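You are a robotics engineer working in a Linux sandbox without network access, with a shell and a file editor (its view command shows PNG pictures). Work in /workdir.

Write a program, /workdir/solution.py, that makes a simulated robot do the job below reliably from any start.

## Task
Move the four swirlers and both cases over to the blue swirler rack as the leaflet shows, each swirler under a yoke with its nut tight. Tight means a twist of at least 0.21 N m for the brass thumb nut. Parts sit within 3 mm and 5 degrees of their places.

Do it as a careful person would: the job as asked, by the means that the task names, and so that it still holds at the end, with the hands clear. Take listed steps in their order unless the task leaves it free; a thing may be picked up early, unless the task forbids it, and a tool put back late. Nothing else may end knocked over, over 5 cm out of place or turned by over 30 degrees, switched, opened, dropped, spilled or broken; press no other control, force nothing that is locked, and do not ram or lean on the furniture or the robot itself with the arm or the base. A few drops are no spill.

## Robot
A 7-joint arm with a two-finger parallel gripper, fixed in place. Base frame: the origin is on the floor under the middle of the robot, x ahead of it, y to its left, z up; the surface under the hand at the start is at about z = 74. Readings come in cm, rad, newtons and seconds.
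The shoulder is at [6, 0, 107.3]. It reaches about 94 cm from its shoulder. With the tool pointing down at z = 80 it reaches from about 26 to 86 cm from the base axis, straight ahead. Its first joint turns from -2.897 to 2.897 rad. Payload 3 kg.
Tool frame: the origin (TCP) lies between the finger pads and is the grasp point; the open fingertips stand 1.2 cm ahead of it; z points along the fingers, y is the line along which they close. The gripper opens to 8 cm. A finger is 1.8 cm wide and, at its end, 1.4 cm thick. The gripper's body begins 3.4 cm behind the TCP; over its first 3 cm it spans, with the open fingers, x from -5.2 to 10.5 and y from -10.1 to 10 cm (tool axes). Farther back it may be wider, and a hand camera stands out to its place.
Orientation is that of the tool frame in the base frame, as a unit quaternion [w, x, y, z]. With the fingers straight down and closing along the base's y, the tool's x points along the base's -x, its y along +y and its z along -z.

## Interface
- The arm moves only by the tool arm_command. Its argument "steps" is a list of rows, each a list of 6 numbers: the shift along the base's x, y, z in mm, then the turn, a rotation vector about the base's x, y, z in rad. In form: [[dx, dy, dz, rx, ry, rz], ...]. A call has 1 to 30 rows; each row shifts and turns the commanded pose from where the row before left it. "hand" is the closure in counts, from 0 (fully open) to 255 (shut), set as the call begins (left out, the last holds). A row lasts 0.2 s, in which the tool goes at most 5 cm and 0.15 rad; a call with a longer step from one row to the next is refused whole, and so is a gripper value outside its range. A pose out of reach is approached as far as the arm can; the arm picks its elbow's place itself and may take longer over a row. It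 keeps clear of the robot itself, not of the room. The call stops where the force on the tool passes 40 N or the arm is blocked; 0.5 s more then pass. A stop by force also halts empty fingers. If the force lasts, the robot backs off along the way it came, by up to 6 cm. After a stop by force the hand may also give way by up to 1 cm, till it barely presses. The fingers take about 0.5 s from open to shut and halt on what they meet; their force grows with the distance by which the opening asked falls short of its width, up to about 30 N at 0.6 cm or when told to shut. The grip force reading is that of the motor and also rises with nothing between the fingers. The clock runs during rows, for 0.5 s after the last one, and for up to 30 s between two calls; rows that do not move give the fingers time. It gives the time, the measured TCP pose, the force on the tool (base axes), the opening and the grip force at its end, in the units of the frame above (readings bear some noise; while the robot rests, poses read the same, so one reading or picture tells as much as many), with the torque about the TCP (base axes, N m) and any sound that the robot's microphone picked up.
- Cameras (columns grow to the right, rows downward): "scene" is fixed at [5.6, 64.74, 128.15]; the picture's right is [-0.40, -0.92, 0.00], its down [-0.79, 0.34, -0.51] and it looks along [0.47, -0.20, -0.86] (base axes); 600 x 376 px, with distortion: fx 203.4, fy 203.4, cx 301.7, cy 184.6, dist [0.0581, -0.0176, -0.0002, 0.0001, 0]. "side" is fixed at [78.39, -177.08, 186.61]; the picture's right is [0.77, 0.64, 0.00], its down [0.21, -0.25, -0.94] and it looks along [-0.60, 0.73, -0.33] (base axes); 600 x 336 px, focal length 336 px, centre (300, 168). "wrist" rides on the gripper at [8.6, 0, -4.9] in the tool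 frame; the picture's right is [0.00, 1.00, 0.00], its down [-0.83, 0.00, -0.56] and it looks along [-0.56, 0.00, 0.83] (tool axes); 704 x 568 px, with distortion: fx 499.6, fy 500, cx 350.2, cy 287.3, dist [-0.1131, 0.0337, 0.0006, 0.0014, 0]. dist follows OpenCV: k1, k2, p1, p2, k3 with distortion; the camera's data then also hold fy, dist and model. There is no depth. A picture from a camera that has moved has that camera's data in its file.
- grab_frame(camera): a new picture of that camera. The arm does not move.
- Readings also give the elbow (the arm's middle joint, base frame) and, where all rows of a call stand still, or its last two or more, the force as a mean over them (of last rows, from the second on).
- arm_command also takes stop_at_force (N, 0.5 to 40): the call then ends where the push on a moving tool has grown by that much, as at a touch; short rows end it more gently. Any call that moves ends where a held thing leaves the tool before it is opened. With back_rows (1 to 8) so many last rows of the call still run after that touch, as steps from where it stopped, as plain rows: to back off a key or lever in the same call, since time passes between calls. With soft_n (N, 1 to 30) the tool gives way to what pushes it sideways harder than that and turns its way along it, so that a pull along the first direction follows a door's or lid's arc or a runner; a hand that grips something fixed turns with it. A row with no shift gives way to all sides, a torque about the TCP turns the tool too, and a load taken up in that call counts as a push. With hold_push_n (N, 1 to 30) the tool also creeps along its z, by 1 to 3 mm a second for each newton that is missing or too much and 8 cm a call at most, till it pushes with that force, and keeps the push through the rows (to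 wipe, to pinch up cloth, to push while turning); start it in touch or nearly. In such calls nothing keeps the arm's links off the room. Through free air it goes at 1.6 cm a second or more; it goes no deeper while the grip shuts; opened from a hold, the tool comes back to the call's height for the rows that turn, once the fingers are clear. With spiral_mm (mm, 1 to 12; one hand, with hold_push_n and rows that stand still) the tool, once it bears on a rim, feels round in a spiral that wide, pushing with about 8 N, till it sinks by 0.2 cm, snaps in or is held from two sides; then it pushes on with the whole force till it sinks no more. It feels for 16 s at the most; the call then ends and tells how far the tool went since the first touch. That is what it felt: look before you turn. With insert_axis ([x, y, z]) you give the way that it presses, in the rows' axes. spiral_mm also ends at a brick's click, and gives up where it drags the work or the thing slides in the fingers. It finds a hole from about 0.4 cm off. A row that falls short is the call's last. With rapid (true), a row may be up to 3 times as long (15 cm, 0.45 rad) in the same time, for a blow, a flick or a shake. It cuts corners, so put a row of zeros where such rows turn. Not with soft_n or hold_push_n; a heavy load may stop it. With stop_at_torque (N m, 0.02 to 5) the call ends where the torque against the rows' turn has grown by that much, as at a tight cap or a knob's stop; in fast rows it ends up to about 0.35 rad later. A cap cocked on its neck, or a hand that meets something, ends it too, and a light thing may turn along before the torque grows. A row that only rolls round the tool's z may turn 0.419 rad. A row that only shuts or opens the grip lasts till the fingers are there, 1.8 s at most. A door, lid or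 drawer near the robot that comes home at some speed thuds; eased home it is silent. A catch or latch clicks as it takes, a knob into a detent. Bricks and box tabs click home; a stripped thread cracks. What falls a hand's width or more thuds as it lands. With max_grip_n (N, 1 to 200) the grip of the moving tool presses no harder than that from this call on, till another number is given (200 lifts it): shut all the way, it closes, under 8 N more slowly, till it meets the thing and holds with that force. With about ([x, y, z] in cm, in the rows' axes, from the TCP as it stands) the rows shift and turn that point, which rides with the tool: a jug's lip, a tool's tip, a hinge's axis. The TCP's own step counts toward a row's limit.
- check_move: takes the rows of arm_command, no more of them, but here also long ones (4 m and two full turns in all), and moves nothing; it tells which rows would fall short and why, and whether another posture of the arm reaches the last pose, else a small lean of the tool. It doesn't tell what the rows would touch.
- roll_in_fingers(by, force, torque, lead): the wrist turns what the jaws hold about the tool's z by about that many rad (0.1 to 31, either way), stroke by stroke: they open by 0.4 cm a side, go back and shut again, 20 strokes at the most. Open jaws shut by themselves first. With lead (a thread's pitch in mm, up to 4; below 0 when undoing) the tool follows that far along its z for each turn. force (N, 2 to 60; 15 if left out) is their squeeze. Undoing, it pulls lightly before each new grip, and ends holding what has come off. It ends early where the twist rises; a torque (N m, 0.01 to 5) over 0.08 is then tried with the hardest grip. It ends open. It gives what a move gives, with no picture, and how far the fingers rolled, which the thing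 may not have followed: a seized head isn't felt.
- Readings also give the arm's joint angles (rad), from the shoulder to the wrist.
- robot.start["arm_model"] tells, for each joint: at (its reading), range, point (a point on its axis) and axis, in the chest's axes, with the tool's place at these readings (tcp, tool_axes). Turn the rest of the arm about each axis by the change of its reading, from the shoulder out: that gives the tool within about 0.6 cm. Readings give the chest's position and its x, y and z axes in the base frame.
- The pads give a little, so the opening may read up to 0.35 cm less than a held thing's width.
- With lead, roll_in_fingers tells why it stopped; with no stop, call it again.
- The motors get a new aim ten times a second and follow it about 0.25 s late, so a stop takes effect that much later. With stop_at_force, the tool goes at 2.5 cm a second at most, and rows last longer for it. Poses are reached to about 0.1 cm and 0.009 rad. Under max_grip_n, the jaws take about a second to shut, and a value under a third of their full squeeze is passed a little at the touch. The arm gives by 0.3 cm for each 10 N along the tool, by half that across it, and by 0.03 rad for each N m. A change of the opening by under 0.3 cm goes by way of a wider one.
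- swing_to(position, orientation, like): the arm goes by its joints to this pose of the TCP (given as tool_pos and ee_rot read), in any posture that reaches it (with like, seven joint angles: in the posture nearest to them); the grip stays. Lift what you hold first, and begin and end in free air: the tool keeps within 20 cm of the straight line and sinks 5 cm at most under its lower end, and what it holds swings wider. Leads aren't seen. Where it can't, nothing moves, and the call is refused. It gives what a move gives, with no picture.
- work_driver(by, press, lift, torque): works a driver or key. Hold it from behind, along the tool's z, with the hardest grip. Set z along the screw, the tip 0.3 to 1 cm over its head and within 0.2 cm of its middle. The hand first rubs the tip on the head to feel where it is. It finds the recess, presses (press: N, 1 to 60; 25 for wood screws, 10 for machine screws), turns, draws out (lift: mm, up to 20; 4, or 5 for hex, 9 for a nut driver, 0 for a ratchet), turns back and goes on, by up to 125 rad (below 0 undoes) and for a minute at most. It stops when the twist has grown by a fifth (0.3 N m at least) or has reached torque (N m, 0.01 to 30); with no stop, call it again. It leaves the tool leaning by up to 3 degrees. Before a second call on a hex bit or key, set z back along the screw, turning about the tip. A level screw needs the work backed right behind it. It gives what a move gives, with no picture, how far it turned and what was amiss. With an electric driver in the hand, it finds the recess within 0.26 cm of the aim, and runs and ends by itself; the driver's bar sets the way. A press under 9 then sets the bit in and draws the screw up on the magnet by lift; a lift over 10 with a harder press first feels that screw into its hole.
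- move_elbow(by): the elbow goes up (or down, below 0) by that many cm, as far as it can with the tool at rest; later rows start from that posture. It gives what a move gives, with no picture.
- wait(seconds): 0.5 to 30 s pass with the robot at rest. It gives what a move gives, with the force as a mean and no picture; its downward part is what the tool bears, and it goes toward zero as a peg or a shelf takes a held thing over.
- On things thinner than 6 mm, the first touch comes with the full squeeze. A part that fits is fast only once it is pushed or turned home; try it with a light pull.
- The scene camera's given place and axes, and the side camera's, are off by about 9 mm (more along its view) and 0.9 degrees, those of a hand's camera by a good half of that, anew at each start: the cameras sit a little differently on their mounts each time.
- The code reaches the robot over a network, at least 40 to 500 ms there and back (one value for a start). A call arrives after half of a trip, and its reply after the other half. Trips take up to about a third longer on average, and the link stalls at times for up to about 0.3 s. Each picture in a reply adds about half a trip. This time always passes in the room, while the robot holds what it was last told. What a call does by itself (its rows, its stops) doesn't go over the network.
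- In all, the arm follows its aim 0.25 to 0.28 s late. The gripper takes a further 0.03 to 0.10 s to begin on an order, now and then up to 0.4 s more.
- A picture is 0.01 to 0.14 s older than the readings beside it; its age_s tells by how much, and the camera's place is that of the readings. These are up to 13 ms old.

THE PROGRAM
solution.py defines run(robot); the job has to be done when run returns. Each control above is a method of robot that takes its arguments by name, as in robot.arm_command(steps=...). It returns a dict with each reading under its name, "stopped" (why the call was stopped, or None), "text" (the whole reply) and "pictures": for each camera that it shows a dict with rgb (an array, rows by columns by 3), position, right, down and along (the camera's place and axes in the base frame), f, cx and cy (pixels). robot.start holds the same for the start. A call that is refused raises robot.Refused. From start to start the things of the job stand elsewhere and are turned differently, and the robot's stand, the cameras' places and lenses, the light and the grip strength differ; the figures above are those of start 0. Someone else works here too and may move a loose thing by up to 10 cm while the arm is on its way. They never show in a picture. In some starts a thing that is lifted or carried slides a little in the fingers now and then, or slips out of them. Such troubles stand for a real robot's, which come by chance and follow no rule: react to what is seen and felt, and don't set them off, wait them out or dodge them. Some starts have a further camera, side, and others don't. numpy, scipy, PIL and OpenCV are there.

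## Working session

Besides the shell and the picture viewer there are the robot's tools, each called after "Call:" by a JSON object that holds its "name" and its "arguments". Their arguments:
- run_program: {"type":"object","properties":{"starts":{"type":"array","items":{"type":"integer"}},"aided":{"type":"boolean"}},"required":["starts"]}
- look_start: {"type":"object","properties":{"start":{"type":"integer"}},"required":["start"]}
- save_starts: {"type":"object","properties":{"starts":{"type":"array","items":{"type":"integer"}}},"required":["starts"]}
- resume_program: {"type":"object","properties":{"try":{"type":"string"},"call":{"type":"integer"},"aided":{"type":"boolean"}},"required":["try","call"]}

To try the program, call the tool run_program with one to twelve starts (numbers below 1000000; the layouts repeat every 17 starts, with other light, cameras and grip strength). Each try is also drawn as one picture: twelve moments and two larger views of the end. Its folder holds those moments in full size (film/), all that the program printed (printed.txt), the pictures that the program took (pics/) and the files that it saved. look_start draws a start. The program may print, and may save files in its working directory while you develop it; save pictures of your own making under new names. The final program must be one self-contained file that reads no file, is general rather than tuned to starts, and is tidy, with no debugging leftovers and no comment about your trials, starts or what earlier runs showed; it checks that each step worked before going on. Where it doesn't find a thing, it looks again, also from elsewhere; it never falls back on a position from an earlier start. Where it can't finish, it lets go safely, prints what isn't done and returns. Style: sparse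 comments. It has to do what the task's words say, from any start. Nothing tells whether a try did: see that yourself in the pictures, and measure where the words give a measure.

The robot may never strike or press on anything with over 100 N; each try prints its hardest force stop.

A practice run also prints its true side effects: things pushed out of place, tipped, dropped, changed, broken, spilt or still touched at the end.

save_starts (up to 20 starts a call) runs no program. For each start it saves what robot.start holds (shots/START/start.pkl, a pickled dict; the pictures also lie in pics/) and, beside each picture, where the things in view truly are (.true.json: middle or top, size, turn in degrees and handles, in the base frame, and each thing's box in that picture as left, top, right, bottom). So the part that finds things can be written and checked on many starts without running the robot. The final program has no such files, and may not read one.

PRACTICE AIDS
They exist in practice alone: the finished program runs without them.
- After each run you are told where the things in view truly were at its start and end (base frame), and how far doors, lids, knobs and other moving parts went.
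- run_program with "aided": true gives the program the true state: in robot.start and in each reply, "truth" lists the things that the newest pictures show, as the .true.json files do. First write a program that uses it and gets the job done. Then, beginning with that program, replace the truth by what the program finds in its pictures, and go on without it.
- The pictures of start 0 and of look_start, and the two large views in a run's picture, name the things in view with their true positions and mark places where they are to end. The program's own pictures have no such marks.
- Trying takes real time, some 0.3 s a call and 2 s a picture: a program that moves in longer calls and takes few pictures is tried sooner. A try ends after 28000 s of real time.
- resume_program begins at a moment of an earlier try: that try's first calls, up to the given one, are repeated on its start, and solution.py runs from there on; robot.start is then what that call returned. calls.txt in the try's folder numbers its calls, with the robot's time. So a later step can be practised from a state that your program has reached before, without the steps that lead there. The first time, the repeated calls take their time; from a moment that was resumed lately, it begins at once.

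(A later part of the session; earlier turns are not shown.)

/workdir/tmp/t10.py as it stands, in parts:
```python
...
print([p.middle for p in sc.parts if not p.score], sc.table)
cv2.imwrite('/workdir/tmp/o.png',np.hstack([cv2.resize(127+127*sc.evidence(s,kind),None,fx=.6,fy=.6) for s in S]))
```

```bash
cd /workdir && cat > tmp/pp.py <<'E'
import sys,cv2,numpy as np,glob
# pp.py scale folder n,n,n
k=float(sys.argv[1]); ims=[]
for p in sys.argv[3].split(','):
    im=cv2.imread(f'/workdir/runs/{sys.argv[2]}/pics/{int(p):03d}_wrist.png')
    im=cv2.resize(im,None,fx=k,fy=k,interpolation=cv2.INTER_AREA); im=(255*(im/255.)**0.75).astype(np.uint8)
    cv2.putText(im,p,(4,16),0,0.5,(0,255,255),1); ims.append(im)
n=min(len(ims),int(1750//ims[0].shape[1])); ims+=[ims[0]*0]*(-len(ims)%n)
cv2.imwrite('/workdir/tmp/o.png',np.vstack([np.hstack(ims[i:i+n]) for i in range(0,len(ims),n)]))
E
python3 tmp/pp.py 0.6 028_start207 587,590,595,598,601,604,608,612,616,626,630,665; ls runs/028_start207/pics/*.png | wc -l; ls runs/028_start219/pics/*.png | xargs -n1 basename | tr '\n' ' '
```

```text
107
000_scene.png 000_side.png 000_wrist.png 002_wrist.png 004_wrist.png 007_wrist.png 009_wrist.png 011_wrist.png 014_wrist.png 016_wrist.png 020_wrist.png 023_wrist.png 026_wrist.png 030_wrist.png 033_wrist.png 038_wrist.png 042_wrist.png 045_wrist.png 050_wrist.png 061_wrist.png 065_wrist.png 069_wrist.png 072_wrist.png 076_wrist.png 085_wrist.png 090_wrist.png 093_wrist.png 097_wrist.png 100_wrist.png 110_wrist.png 116_wrist.png 119_wrist.png 122_wrist.png 128_wrist.png 132_wrist.png 135_wrist.png 139_wrist.png 142_wrist.png 146_wrist.png 150_wrist.png 154_wrist.png 157_wrist.png 160_wrist.png 163_wrist.png 167_wrist.png 170_wrist.png 173_wrist.png 176_wrist.png 180_wrist.png 183_wrist.png 186_wrist.png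 189_wrist.png 193_wrist.png 196_wrist.png 199_wrist.png 202_wrist.png 206_wrist.png 209_wrist.png 212_wrist.png 216_wrist.png 219_wrist.png 222_wrist.png 226_wrist.png 229_wrist.png 232_wrist.png 236_wrist.png 239_wrist.png 242_wrist.png 246_wrist.png 249_wrist.png 253_wrist.png 256_wrist.png 259_wrist.png 262_wrist.png 265_wrist.png 269_wrist.png 272_wrist.png 275_wrist.png 278_wrist.png 282_wrist.png 285_wrist.png 288_wrist.png 291_wrist.png 294_wrist.png 297_wrist.png 300_wrist.png 304_wrist.png 307_wrist.png 310_wrist.png 313_wrist.png 316_wrist.png 320_wrist.png 323_wrist.png 326_wrist.png 329_wrist.png 333_wrist.png 336_wrist.png 339_wrist.png 342_wrist.png 345_wrist.png 352_wrist.png 355_wrist.png 358_wrist.png 362_wrist.png 365_wrist.png 368_wrist.png 371_wrist.png 374_wrist.png 377_wrist.png 380_wrist.png 383_wrist.png 387_wrist.png 390_wrist.png 393_wrist.png 396_wrist.png 399_wrist.png 402_wrist.png 405_wrist.png 409_wrist.png 412_wrist.png 415_wrist.png 418_wrist.png 421_wrist.png 424_wrist.png 428_wrist.png 431_wrist.png 434_wrist.png 437_wrist.png 440_wrist.png 443_wrist.png 447_wrist.png 450_wrist.png 453_wrist.png 456_wrist.png 459_wrist.png 463_wrist.png 466_wrist.png 469_wrist.png 472_wrist.png 475_wrist.png 478_wrist.png 481_wrist.png 484_wrist.png 487_wrist.png 490_wrist.png 494_wrist.png 497_wrist.png 500_wrist.png 503_wrist.png 506_wrist.png 509_wrist.png 512_wrist.png 516_wrist.png 519_wrist.png 522_wrist.png 
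```

View /workdir/tmp/o.png

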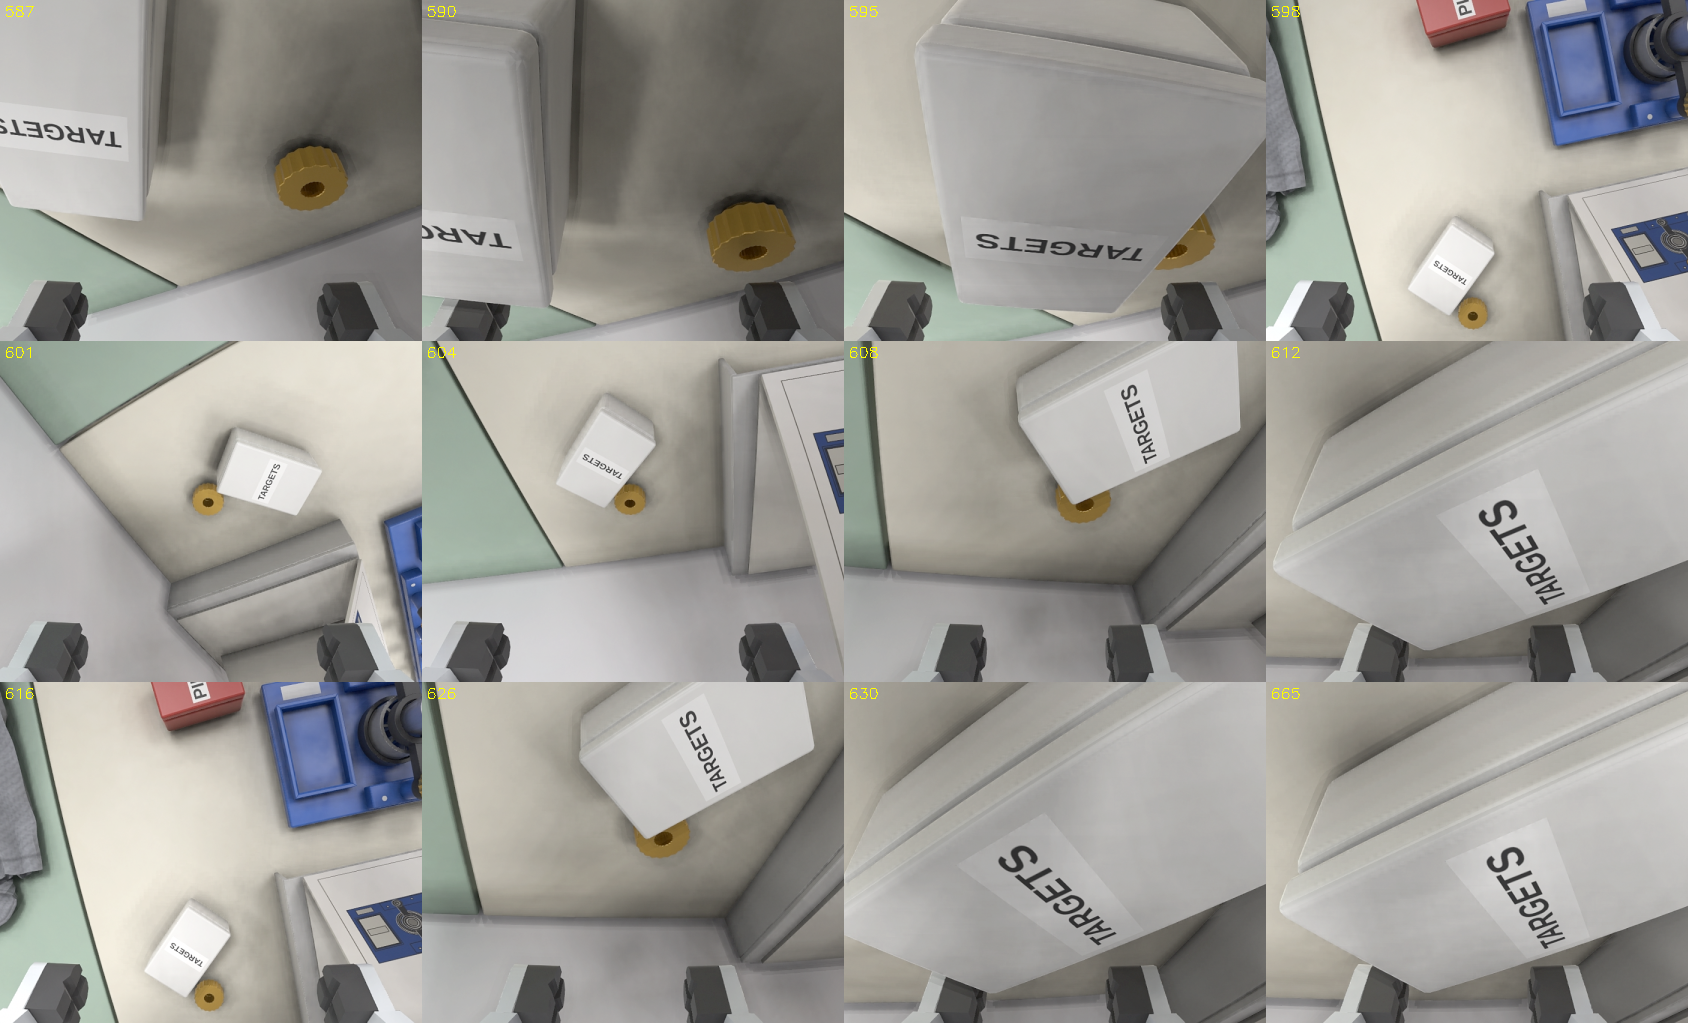

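```bash
cd /workdir && python3 tmp/pp.py 0.6 028_start219 110,116,119,122,128,132,135,139,142,146,150,154; sed -n 100,130p runs/028_start219/calls.txt; cat src/b_parts.py
```

```text
100 137.6 s arm_command
101 137.7 s grab_frame
102 140.6 s arm_command
103 141.6 s arm_command
104 141.7 s grab_frame
105 142.8 s check_move
106 147.6 s arm_command
107 147.8 s check_move
108 149.6 s arm_command
109 149.6 s grab_frame
110 149.8 s check_move
111 152.8 s arm_command
112 152.9 s grab_frame
113 153.1 s check_move
114 156.1 s arm_command
115 156.2 s grab_frame
116 159.7 s check_move
117 162.7 s arm_command
118 162.8 s grab_frame
119 166.6 s check_move
120 168.6 s arm_command
121 168.7 s grab_frame
122 173.1 s check_move
123 176.0 s arm_command
124 176.1 s grab_frame
125 181.3 s check_move
126 184.5 s arm_command
127 184.6 s grab_frame
128 190.3 s check_move
129 194.7 s arm_command
130 194.8 s grab_frame


# ---------------------------------------------------------------- shapes

def block(half_x, half_y, foot, top, x=0.0, y=0.0):
    return x, y, half_x, half_y, 0.0, foot, top


def disc(radius, foot, top, x=0.0, y=0.0):
    return x, y, 0.0, 0.0, radius, foot, top


def beyond(a, b):
    return np.hypot(np.maximum(a, 0), np.maximum(b, 0)) + np.minimum(np.maximum(a, b), 0)


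def rim(x, y, half_x, half_y, radius, z, step):
    """Points round a level outline, and their outward normals."""
    if radius:
        normals = np.exp(1j * span(0, 2 * np.pi, min(step / radius, 0.4))[1:])
        points = radius * normals
    else:
        sides = [(1j ** k, out + 1j * t) for k, (out, half) in enumerate([(half_x, half_y), (half_y, half_x)] * 2)
                 for t in span(0.2 - half, half - 0.2, step)]
        normals, points = np.array([(normal, normal * point) for normal, point in sides]).T
    return (np.c_[x + points.real, y + points.imag, np.full(len(points), z)],
            np.c_[normals.real, normals.imag, np.zeros(len(points))])


class Shape:
    """Upright blocks and discs, less some holes; marks are outlines drawn on it."""

    def __init__(self, solids, holes=(), marks=(), step=0.3):
        self.prisms, self.count = np.array([*solids, *holes], np.float32), len(solids)
        self.marks, self.step = marks, step
        x, y, half_x, half_y, radius, foot, top = np.array(solids).T
        self.low = np.array([(x - half_x - radius).min(), (y - half_y - radius).min(), foot.min()])
        self.high = np.array([(x + half_x + radius).max(), (y + half_y + radius).max(), top.max()])
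        self.middle = (self.low + self.high) / 2

    def distance(self, points, within=np.inf):
        """Signed distance from the surface; above within it is only a lower bound."""
        gaps = np.maximum(self.low - points, points - self.high).max(-1)
        near = gaps < within
        px, py, pz = np.float32(points[near].T[..., None])
        x, y, half_x, half_y, radius, foot, top = self.prisms.T
        each = beyond(beyond(abs(px - x) - half_x, abs(py - y) - half_y) - radius, np.maximum(foot - pz, pz - top))
        gaps[near] = np.maximum(each[:, :self.count].min(1), -each[:, self.count:].min(1, initial=np.inf))
        return gaps

    @cached_property
    def inside(self):
        points = lattice(*(span(low + 0.2, high - 0.2, 2 * self.step) for low, high in zip(self.low, self.high)))
        return points[self.distance(points) < -0.15]

    @cached_property
    def stencils(self):
        """Filters that answer to the shape's plan, turned in steps, on a half-centimetre grid."""
        axis = np.arange(-9, 9.1, 0.5)
        cells = lattice(axis, axis, [0.4 * self.high[2]]).reshape(len(axis), -1, 3)
        plans = [self.distance(apply(level(yaw=yaw), cells)) for yaw in np.arange(0, np.pi, np.pi / 18)]
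        masks = [(plan < 0.1, (plan > 0.7) & (plan < 2.2)) for plan in plans]
        return [body / body.sum() - around / around.sum() for body, around in masks]

    @cached_property
    def creases(self):
        """Rows of point, tangent and outward direction along the sharp edges and marks."""
        rows = []
        for *plan, foot, top in self.prisms:
            for z in (foot, top):
                points, normals = rim(*plan, z, self.step)
                ways = np.array([a * normals + b * UP for a in (-1, 1) for b in (-1, 1)])
                solid = self.distance(points + 0.02 * ways) < 0
                outward = -(ways * solid[..., None]).sum(0)
                rows += list(np.stack([points, np.cross(UP, normals), outward], 1)[solid.sum(0) % 2 == 1])
            x, y, half_x, half_y, radius = plan
            for a, b, z in () if radius else lattice((-1, 1), (-1, 1), span(foot, top, self.step)[1:-1]):
                rows.append([(x + a * half_x, y + b * half_y, z), UP, (a, b, 0)])
        for *plan, _, top in self.marks:
            rows += [[point, np.cross(UP, normal), UP] for point, normal in zip(*rim(*plan, top, self.step))]
        return np.array(rows)

    def edges(self, eye):
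        """Points and tangents of the edges that can be seen from eye."""
        rows = [self.creases]
        for x, y, _, _, radius, foot, top in self.prisms[:self.count]:
            toward = complex(eye[0] - x, eye[1] - y)
            for side in (-1, 1) if 0 < radius < 0.7 * abs(toward) else ():
                out = np.exp(1j * (np.angle(toward) + side * np.arccos(radius / abs(toward))))
                rows.append([[(x + radius * out.real, y + radius * out.imag, z), UP, (out.real, out.imag, 0)]
                             for z in span(foot + 0.15, top - 0.15, self.step)])
        points, tangents, outward = np.concatenate(rows).transpose(1, 0, 2)
        seen = ~self.hides(points + 0.015 * outward, eye)
        return points[seen], tangents[seen]

    def hides(self, points, eye, depth=0.0):
        way = points + np.geomspace(0.05, 12, 22)[:, None, None] * unit(eye - points)
        return (self.distance(way, 0) < -depth).any(0)


CASE = [block(3.4, 2.1, 0, 3), block(3.46, 2.16, 2.65, 3.75)]
SHAPES = {
    "swirler": Shape([disc(2.4, 0, 2.8), disc(1.28, 1, 6.17)], [disc(0.84, -1, 6.171)], [disc(2.12, 2.8, 2.8)]),
    "yoke": Shape([disc(1.9, 0, 1), block(POST_Y, 0.63, 0, 1), disc(1, 0, 1, -POST_Y), disc(1, 0, 1, POST_Y)],
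                  [disc(radius, -0.001, 1.001, x) for radius, x in ((1.42, 0), (0.54, -POST_Y), (0.54, POST_Y))]),
    "nut": Shape([disc(1.355, 0.53, 1.6), disc(0.8, 0, 1)], [disc(0.46, -0.001, 1.601)], step=0.15),
    "pin case": Shape(CASE, marks=[block(0.68, 1.85, 3.8, 3.8)]),
    "target case": Shape(CASE, marks=[block(0.68, 1.85, 3.8, 3.8)]),
}
RACK = Shape([block(20.5, 6.4, 0, PLATE_Z)] + [block(13.3, 1, 0, 2.7, 0, y) for y in (-POST_Y, POST_Y)]
             + [block(2.68, 3.98, 0, 2.5, x) for x in POCKETS.values()]
             + [prism for x in SEATS for prism in (disc(2.9, 0, 2.5, x), disc(0.8, 0, POST_Z, x, -POST_Y),
                                                   disc(0.8, 0, POST_Z, x, POST_Y), disc(0.4, 0, 6, x, -POST_Y),
                                                   disc(0.4, 0, STUD_Z, x, POST_Y))],
             [block(2.28, 3.58, PLATE_Z, 2.6, x) for x in POCKETS.values()]
             + [disc(2.5, PLATE_Z, 2.6, x) for x in SEATS])
# The riser under the leaflet and the wall behind it, in the rack's frame.
BACKDROP = Shape([block(22.3, 10, 0, 4.15, 0, 20.2), block(100, 5, 0, 100, 0, 34.8)])
LEAFLET = Shape([block(21, 14.85, -0.2, 0, 0, 14.85)], marks=[block(20, 13.85, 0, 0, 0, 14.85)], step=0.8)
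LEAFLET_ROOM = Shape([block(21.1, 15, -1.2, 0.1, 0, 14.85)])
POT_FOOT, POT = Shape([disc(4, 0, 1)]), Shape([disc(5, 0, 10.5)])
PEDESTAL = Shape([disc(12.5, 0, 125, SHOULDER[0])])

COUNTS = {"swirler": 4, "yoke": 4, "nut": 4, "pin case": 1, "target case": 1}
ROUND, GREY = {"swirler", "nut"}, {"swirler", "yoke", "target case"}
QUARTER = np.pi / 2


class Body:
    def __init__(self, shape, T, kind=None, score=0.0):
        self.shape, self.T, self.kind, self.score = shape, T, kind, score
        self.place = None

    @property
    def placed(self):
        return self.place is not None

    @property
    def points(self):
        return apply(self.T, self.shape.creases[:, 0])

    @property
    def middle(self):
        return apply(self.T, self.shape.middle)

    def distance(self, points, within=np.inf):
        return self.shape.distance(apply(inv(self.T), points), within)

    def silhouette(self, shot):
        return np.max([shot.outline(apply(self.T, np.r_[rim(*plan, foot, 1)[0], rim(*plan, top, 1)[0]]))
                       for *plan, foot, top in self.shape.prisms[:self.shape.count]], axis=0)


# ---------------------------------------------------------------- finding parts

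ON_TABLE = np.array([1.0, 1.0, 0, 0, 0, 0.2])
ANYHOW = np.array([0.5, 0.5, 0.5, 0.2, 0.2, 0.2])


def in_view(shot, points, others):
    seen = sample(shot.free, shot.project(points)) > 0
    for body in others:
        into = inv(body.T)
        seen[seen] = ~body.shape.hides(apply(into, points[seen]), apply(into, shot.T[:3, 3]), 0.05)
    return seen


def edges_in(shot, shape, T):
    points, tangents = shape.edges(apply(inv(T), shot.T[:3, 3]))
    return apply(T, points), tangents @ T[:3, :3].T


def pixels_per_cm(shot, T):
    return shot.focal[0] / max(apply(inv(shot.T), T[:3, 3])[2], 5)


def search(shot, shape, poses, shifts, slack=0.3):
    """The one of the poses, shifted by one of the shifts, whose edges lie nearest to the picture's."""
    best = (np.inf, poses[0])
    height, width = shot.free.shape
    for T in poses:
        points, tangents = (rows[::2] for rows in edges_in(shot, shape, T))
        if not len(points):
            continue
        nx, ny = shot.across(points, tangents)[1].T
        facing = np.round(np.arctan2(ny, nx) * 8 / np.pi).astype(int) % 8
        u, v = np.clip(shot.project(points + shifts[:, None]).round(), 0, (width - 1, height - 1)).astype(int).T
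        gaps = shot.edge_gaps[facing[:, None], v, u] / (slack * pixels_per_cm(shot, T))
        costs = np.where(shot.free[v, u], np.minimum(gaps, 1), 0.7).mean(0)
        if costs.min() < best[0]:
            best = costs.min(), nudged(T, shifts[costs.argmin()])
    return best


def fit(shots, shape, T, spread, frame=None, others=(), reach=0.3, start=None):
    """T moved onto the pictures' edges; spread tells how freely it may shift and turn in frame."""
    frame = pose(T[:3, 3]) if frame is None else frame
    own, x = inv(frame) @ T, np.zeros(6)
    if start is not None:
        T, change = start, inv(frame) @ start @ inv(own)
        x = np.r_[change[:3, 3], turn_between(np.eye(4), change)] / spread
    for share in (1, 0.7, 0.45, 0.3, 0.2):
        rows = []
        for shot in shots:
            points, tangents = edges_in(shot, shape, T)
            seen = in_view(shot, points, others)
            if seen.sum() < 12:
                continue
            uv, normals = shot.across(points[seen], tangents[seen])
            within = max(share * reach * pixels_per_cm(shot, T), 2)
            moved = [shot.project(apply(frame @ pose(d[:3], d[3:]) @ inv(frame), points[seen]))
                     for d in 1e-4 * np.eye(6)]
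            slopes = ((moved - uv) * normals).sum(2).T * 1e4 * spread
            offsets, sure = shot.find_edges(uv, normals, within)
            rows.append(np.c_[slopes, offsets + slopes @ x, sure, np.full(len(uv), within)])
        if not rows:
            break
        rows = np.concatenate(rows)
        slopes, (offsets, sure, within) = rows[:, :6], rows[:, 6:].T
        for _ in range(4):
            weights = 0.5 * sure / (1 + ((offsets - slopes @ x) / (0.4 * within)) ** 2)
            x = np.linalg.solve(slopes.T * weights @ slopes + np.eye(6), slopes.T * weights @ offsets)
        T = frame @ pose(*(x * spread).reshape(2, 3)) @ own
    return T


def likeness(shot, colour, shape, T, others=()):
    """How well the picture shows the shape at T, and the share of it that is in view, both from 0 to 1."""
    points, tangents = edges_in(shot, shape, T)
    seen, inside = in_view(shot, points, others), apply(T, shape.inside)
    inside = inside[in_view(shot, inside, others)]
    if seen.sum() < 12 or not len(inside):
        return 0.0, 0.0
    within = max(0.06 * pixels_per_cm(shot, T), 1.3)
    offsets, sure = shot.find_edges(*shot.across(points[seen], tangents[seen]), within)
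    coloured = min(sample(colour, shot.project(inside)).mean() / 0.6, 1)
    return np.mean((sure > 0) & (abs(offsets) < within)) * coloured, seen.mean()


def spots(shot, colour, shape, frame, half):
    """(score, point) on the plane of frame, within half of its origin, for colour patches of the shape's size."""
    xs, ys = (np.arange(-h, h + 0.1, 0.5) for h in half)
    cells = apply(frame, lattice(xs, ys, [0]))
    plan = sample(colour, shot.project(cells + shape.middle)).reshape(len(xs), -1)
    score = np.max([cv2.filter2D(plan, -1, stencil) for stencil in shape.stencils], axis=0).ravel()
    found = []
    while score.max() > 0.25 and len(found) < 8:
        found.append((score.max(), cells[score.argmax()]))
        score[norm(cells - found[-1][1], axis=1) < 4] = 0
    return found


def fill(cells, worth, shape):
    """Distinct poses in which the shape takes in the most worth from a grid of cells, the best first."""
    def rated(at, turns):
        index = (points @ turns.as_matrix().transpose(0, 2, 1) + at[:, None] - cells[0]) / step + 0.5
        return worth[tuple(np.clip(index, 0, np.subtract(worth.shape, 1)).astype(int).T)].mean(0)

    random, step = np.random.default_rng(0), norm(cells[1] - cells[0])
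    skin = shape.creases[::4, 0] - 0.15 * shape.creases[::4, 2]
    points = random.permutation(np.r_[shape.inside, skin])[:160] - shape.middle
    chances = np.maximum(worth.ravel() - 0.3, 1e-6) ** 2
    turns = Rotation.from_quat(random.normal(size=(20000, 4)))
    at = random.choice(cells, 20000, p=chances / chances.sum()) - turns.apply(random.choice(points, 20000))
    best = np.argsort(-rated(at, turns))[:120]
    for spread in np.geomspace(1, 0.1, 12):
        shifts, twists = spread * random.normal(size=(2, 4800, 3)) * (np.arange(4800)[:, None] % 40 > 0)
        at, turns = at[best.repeat(40)] + 0.6 * shifts, Rotation.from_rotvec(0.35 * twists) * turns[best.repeat(40)]
        scores = rated(at, turns)
        best = scores.reshape(120, 40).argmax(1) + 40 * np.arange(120)
    found = []
    for i in sorted(best[scores[best] > 0.2], key=lambda i: -scores[i]):
        T = pose(at[i], turns[i].as_rotvec()) @ pose(-shape.middle)
        if all(shape.distance(apply(inv(other) @ T, shape.creases[:, 0])).max() > 0.25 * shape.high[1]
               for other in found):
            found.append(T)
            yield T
```

View /workdir/tmp/o.png

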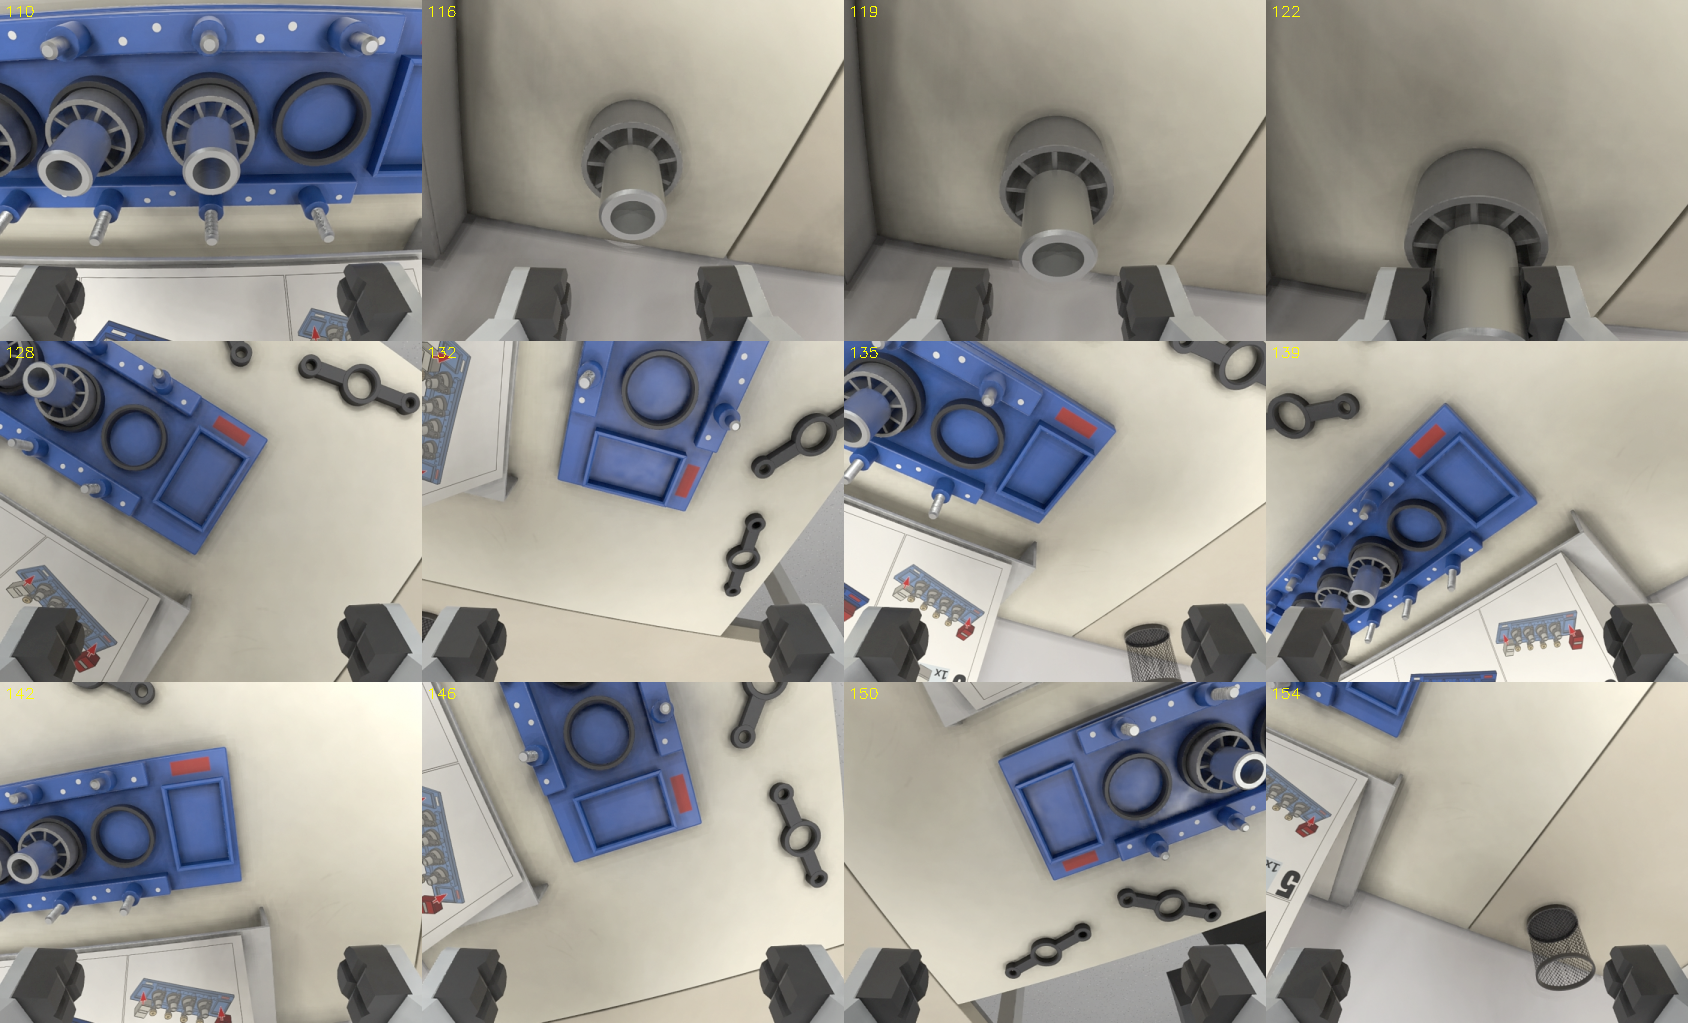

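```bash
cd /workdir && cat src/c_arm.py tmp/dev.py tmp/v.sh tmp/ev.sh tmp/mkres.py; cat runs/028_start219/printed.txt; ls runs/028_start219
```

```text
# ---------------------------------------------------------------- the arm

GIVE = np.array([0.015, 0.015, 0.03])


def tool_pose(at, yaw, lean=(0, 0)):
    """Fingers down and the hand camera looking toward yaw, then leant about the hand's own x and y."""
    return level(*at, yaw) @ pose(turn=(*lean, 0)) @ DOWN


def to_polar(T):
    """Radius, bearing, height, roll and lean of a tool pose; the roll is within the wrist's range."""
    upright = T @ DOWN
    yaw, around = yaw_of(upright), bearing(T[:3, 3])
    lean = Rotation.from_matrix((level(yaw=-yaw) @ upright)[:3, :3]).as_rotvec()
    return np.array([norm(T[:2, 3] - SHOULDER[:2]), around, T[2, 3], wrap(yaw - around - 0.78) + 0.78, *lean[:2]])


def from_polar(radius, around, z, roll, *lean):
    return tool_pose((SHOULDER[0] + radius * np.cos(around), radius * np.sin(around), z), around + roll, lean)


def between(A, B, shares, arc=False):
    a, b = to_polar(A), to_polar(B)
    poses = [from_polar(*(a + share * (b - a))) for share in shares]
    for T, share in zip(() if arc else poses, shares):
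        T[:3, 3] = A[:3, 3] + share * (B[:3, 3] - A[:3, 3])
    return poses


def rows_through(poses):
    return [np.r_[10 * (B[:3, 3] - A[:3, 3]), turn_between(A, B)].round(5).tolist()
            for A, B in zip(poses, poses[1:])]


def last_joint(tools, forearms):
    """The last joint's angle at each tool pose, for a forearm that points a given way."""
    back = -(forearms[:, None] @ tools[:, :3, :3])[:, 0]
    return np.arctan2(-back[:, 1], back[:, 0])


def closure(width):
    return int(np.clip(round(255 * (1 - width / 8)), 0, 255))


class Arm:
    """Moves the tool and keeps track of its commanded pose, the aim."""

    def __init__(self, robot):
        self.robot, self.reading = robot, robot.start
        self.aim = self.tool

    @property
    def tool(self):
        w, x, y, z = self.reading["ee_rot"]
        return pose(self.reading["tool_pos"], Rotation.from_quat([x, y, z, w]).as_rotvec())

    @property
    def opening(self):
        return self.reading["opening"]

    @property
    def force(self):
        return np.array(self.reading["contact_force"])

    def follow(self, poses, **options):
        """Runs one row for each pose; returns why it was stopped, or None."""
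        for i in range(0, len(poses), 30):
            way = [self.aim] + poses[i:i + 30]
            self.reading = self.robot.arm_command(steps=rows_through(way), **options)
            self.aim, stopped = way[-1], self.reading["stopped"]
            if not stopped and "out of reach" in self.reading["text"]:
                stopped = "the arm is at the end of its reach"
            if not stopped and "leant on" in self.reading["text"]:
                stopped = "the arm has touched something"
            if stopped:
                self.aim = self.tool
                if "row's line" in stopped:
                    line = [T for A, B in zip(way, way[1:]) for T in between(A, B, span(0, 1, 0.05))]
                    self.aim = min(line, key=lambda T: norm(T[:3, 3] - self.reading["tool_pos"]))
                return stopped
            if "hold_push_n" in options:
                self.aim = nudged(self.tool, -GIVE * self.force)
        return None

    def move(self, *goals, speed=22.0, arc=False, **options):
        """Goes through the goals, easing in and out of each."""
        poses = [self.aim]
        for goal in goals:
            fine = np.array(rows_through(between(poses[-1], goal, span(0, 1, 0.1), arc)))
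            rows = max(norm(fine[:, :3], axis=1).max() / (0.2 * speed), norm(fine[:, 3:], axis=1).max() / 0.014)
            steps = [0.5] + [1.0] * int(np.ceil(max(rows - 1.2, 0))) + [0.55, 0.15]
            poses += between(poses[-1], goal, np.cumsum(steps) / sum(steps), arc)
        return self.follow(poses[1:], **options)

    def creep(self, goal, step=0.2, **options):
        rows = max(2, int(np.ceil(norm(goal[:3, 3] - self.aim[:3, 3]) / step)),
                   int(np.ceil(norm(turn_between(self.aim, goal)) / 0.05)))
        stopped = self.follow(between(self.aim, goal, np.arange(1, rows + 1) / rows), **options)
        if not stopped and norm(self.force) < 2.5:
            drift = (self.tool - self.aim)[:3, 3]
            self.aim = nudged(self.aim, drift * (0.15 if norm(drift) < 0.25 else 0.8))
        return stopped

    def grip(self, width):
        self.follow([self.aim], hand=closure(width))

    def press(self, **options):
        self.follow([self.aim] * 6, hold_push_n=6, insert_axis=[0, 0, -1], **options)

    @property
    def cramped(self):
        joints = self.reading["joint angles"]
        return abs(joints[2]) > 1.1 or abs(joints[4]) > 1.8 or joints[5] < -0.55

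    @property
    def twist(self):
        """How far the wrist is turned about the tool's axis, out of the arm's plane."""
        tools = self.tool[None]
        return wrap(self.reading["joint angles"][6] - last_joint(tools, tools[:, :3, 3] - SHOULDER)[0])

    def raise_elbow(self):
        """Tells whether the elbow could go any higher."""
        twist = self.twist
        with suppress(self.robot.Refused):
            self.reading = self.robot.move_elbow(by=5)
        return abs(self.twist - twist) > 0.015

    def swing(self, goal):
        """Goes to a pose by the joints, into the usual posture with the elbow up, if that can be done."""
        radius, around, _, roll, *_ = to_polar(goal)
        turn = np.roll(Rotation.from_matrix(goal[:3, :3]).as_quat(), 1)
        with suppress(self.robot.Refused):
            self.reading = self.robot.swing_to(position=goal[:3, 3].tolist(), orientation=turn.tolist(),
                                               like=[around, 0.035 * (radius - 52), 0, 2.2, 0, 1.0, -roll])
            self.aim = self.tool

    def reaches(self, *goals):
        poses = [self.aim]
        for goal in goals:
            poses += between(poses[-1], goal, span(0, 1, 1 / min(10, 30 // len(goals)))[1:])
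        try:
            return "fall short" not in self.robot.check_move(steps=rows_through(poses))["text"]
        except self.robot.Refused:
            return False


# ---- development harness
import pickle, traceback, time
class _Dev: pics=[]; events=[]; calls=[]; truth=None; t=0; job=None; lines=[]
_KIND={'small swirler':'swirler','neck yoke':'yoke','brass thumb nut':'nut','pin case':'pin case','target case':'target case'}
def _fmt(a):
    if isinstance(a,(float,np.floating)): return f'{a:.2f}'
    if isinstance(a,(list,tuple,np.ndarray)): return '['+' '.join(_fmt(x) for x in a)+']'
    return str(a)
def dev(*args,part=None):
    line=f'{_Dev.t:.0f}s c{len(_Dev.calls)} p{len(_Dev.pics)-1} '+' '.join(_fmt(a) for a in args)
    if part is not None:
        line+=f' | {part.kind} {_fmt(apply(inv(_Dev.job.scene.rack.T),part.middle))} tilt {np.degrees(tilt_of(part.T)):.0f}'
        tr=[t for t in _Dev.truth or () if _KIND.get(t['name'])==part.kind and 'centre' in t]
        if tr and args[0]!='plan':
            t=min(tr,key=lambda t:norm(t['centre']-part.middle)); line+=f" err {_fmt(part.middle-t['centre'])} truetilt {t.get('tilt')}"
            if part.kind not in ROUND: line+=f" dyaw {np.degrees(wrap(yaw_of(part.T)-np.radians(t['yaw']+90),np.pi)):.1f}"
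        _Dev.events.append((args[0],len(_Dev.pics)-1,part.kind,part.T.copy()))
    _Dev.lines.append(line)
class _Robot:
    def __init__(s,r): s.r=r; s.start=r.start; s.Refused=r.Refused
    def __getattr__(s,n):
        def call(**k):
            try: out=getattr(s.r,n)(**k); j=_Dev.job
            except s.Refused as e: dev('NOTE refused',n,str(e)[:300]); raise
            _Dev.calls.append((n,k,{a:b for a,b in out.items() if a not in('pictures','truth')})); _Dev.t=out.get('t',_Dev.t)
            if n=='grab_frame':
                _Dev.truth=out.get('truth'); p=dict(out['pictures'][k['camera']]); p['png']=cv2.imencode('.png',p.pop('rgb'))[1]
                _Dev.pics.append(dict(pic=p,truth=_Dev.truth,tool=j.arm.tool,opening=j.arm.opening,mount=j.mount,rack=j.scene and j.scene.rack.T,call=len(_Dev.calls),
                    state=j.scene and dict(table=j.scene.table,frame=j.scene.frame,leaflet=j.scene.leaflet.T,bare=np.packbits(j.scene.bare),pots=[b.T for b in j.scene.pots],aim=j.arm.aim,held=j.held,parts=[(b.kind,b.T.copy(),b.score,b.placed,b is j.part) for b in j.scene.parts])))
            elif n!='check_move':
                extra=[l for l in out['text'].splitlines() if 'sound' in l.lower() or 'heard' in l.lower()]
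                st=out.get('stopped')
                if st and 'as much as was asked' not in st and 'amount asked' not in st: extra.append(st)
                if extra: dev('NOTE',*extra)
            return out
        return call
_run,_init=run,Job.__init__
def _hook(s,r): _init(s,r); _Dev.job=s
Job.__init__=_hook
def run(robot):
    try: _run(_Robot(robot))
    except Exception: dev('CRASH',traceback.format_exc()); print(traceback.format_exc()[-300:])
    finally:
        open('dev.txt','w').write('\n'.join(_Dev.lines)+'\n')
        pickle.dump(dict(pics=_Dev.pics,events=_Dev.events,calls=_Dev.calls),open('dev.pkl','wb'))
#!/bin/bash
# view dev.txt compactly: v.sh run start [from] [to]
cut -c1-200 /workdir/runs/$1_start$2/dev.txt | grep -v ' stroke ' | sed 's/ truetilt 0//; s/ tilt 0//; s/; the commanded pose.*//; s/stopped in row/row/' | sed -n "${3:-1},${4:-400}p"
#!/bin/bash
r=$1; shift; for s in "$@"; do echo "== $s"; /workdir/tmp/v.sh $r $s 1 3000 | grep -E "${PAT:-DROP|locate|TROUBLE|draw |NOTE|relax|plan ([2-9]|1[0-9]|inf)|FAILED|CRASH}" | grep -v 'sank and\|slipped' | awk '{k=$4 $5 $6 $7; if(k!=p&&k!=q)print; q=p; p=k}' | sed 's/ err \[[^]]*\]//; s/ dyaw.*//; s/\(\.[0-9]\)[0-9] /\1 /g' | cut -c1-130 | head -${N:-24}; done
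import sys,pickle,base64,zlib,json,numpy as np
out=[]
for a in sys.argv[1:]:
    r,s,c=a.split(':'); c=int(c); D=pickle.load(open(f'/workdir/runs/{r}_start{s}/dev.pkl','rb'))
    l=[p for p in D['pics'] if p['call']<=c][-1]; st=l['state']; o=[x[2] for x in D['calls'][:c] if x[0]=='arm_command'][-1]
    L=lambda x:None if x is None else np.asarray(x).tolist()
    out.append(dict(pos=o['tool_pos'],mount=L(l['mount']),rack=L(l['rack']),table=L(st['table']),frame=L(st['frame']),leaflet=L(st['leaflet']),bare=L(st['bare']),pots=L(st['pots']),held=L(st['held']),parts=[(k,L(T),float(sc),bool(p),bool(h)) for k,T,sc,p,h in st['parts']]))
blob=base64.b64encode(zlib.compress(json.dumps(out).encode())).decode()
open('/workdir/tmp/x_res.py','w').write(f'''

import json,zlib,base64,types
_S=json.loads(zlib.decompress(base64.b64decode({blob!r})))
def run(robot):
    A=np.array; st=min(_S,key=lambda s:norm(A(s['pos'])-robot.start['tool_pos'])); job=Job(robot); job.mount=A(st['mount'])
    job.scene=sc=Scene.__new__(Scene); sc.rack=Body(RACK,A(st['rack'])); sc.frame=A(st['frame']); sc.table=A(st['table'])
    sc.cells=apply(sc.frame, lattice(*(span(-half, half, 1) for half in FIELD), [0])); sc.bare=np.unpackbits(A(st['bare'],np.uint8))[:len(sc.cells)]>0
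    sc.leaflet=Body(LEAFLET_ROOM,A(st['leaflet'])); sc.pots=[Body(POT,A(T)) for T in st['pots']]
    sc.fixed=[sc.rack,sc.leaflet,Body(BACKDROP,sc.frame@level(0,-2)),Body(PEDESTAL,np.eye(4))]; sc.backdrop=sc.fixed[2]; sc.parts=[]; it=None
    for k,T,s,p,h in st['parts']:
        b=Body(SHAPES[k],A(T),k,s); b.place=inv(sc.rack.T)@b.T if p else None; sc.parts.append(b)
        if h:
            it=b; job.held=A(st['held']); b.T=job.arm.tool@job.held
            if job.arm.reading['gripper_force']>10: job.part=b; job.grip=types.SimpleNamespace(held=job.held,width=job.arm.opening+0.1)
            else: b.T[2,3]-=2
    if job.part and not job.arm.cramped:
        job.put(sc.rack,level(-3.4,POST_Y,THREAD_Z,yaw_of(inv(sc.rack.T)@it.T)-1.18),DEPTHS['nut'])
    job.put_aside()
    dev('overview',len(job.overview()),job.arm.reading['joint angles']); job.withdraw(); print(_Dev.lines)
''')
Stopped: no further swirler was found. Not done: swirler 4, yoke 1, yoke 2, yoke 3, yoke 4, nut 1, nut 2, nut 3, nut 4, case 1, case 2, the last check.
calls.txt
film
film.png
pics
printed.txt
solution.py
```

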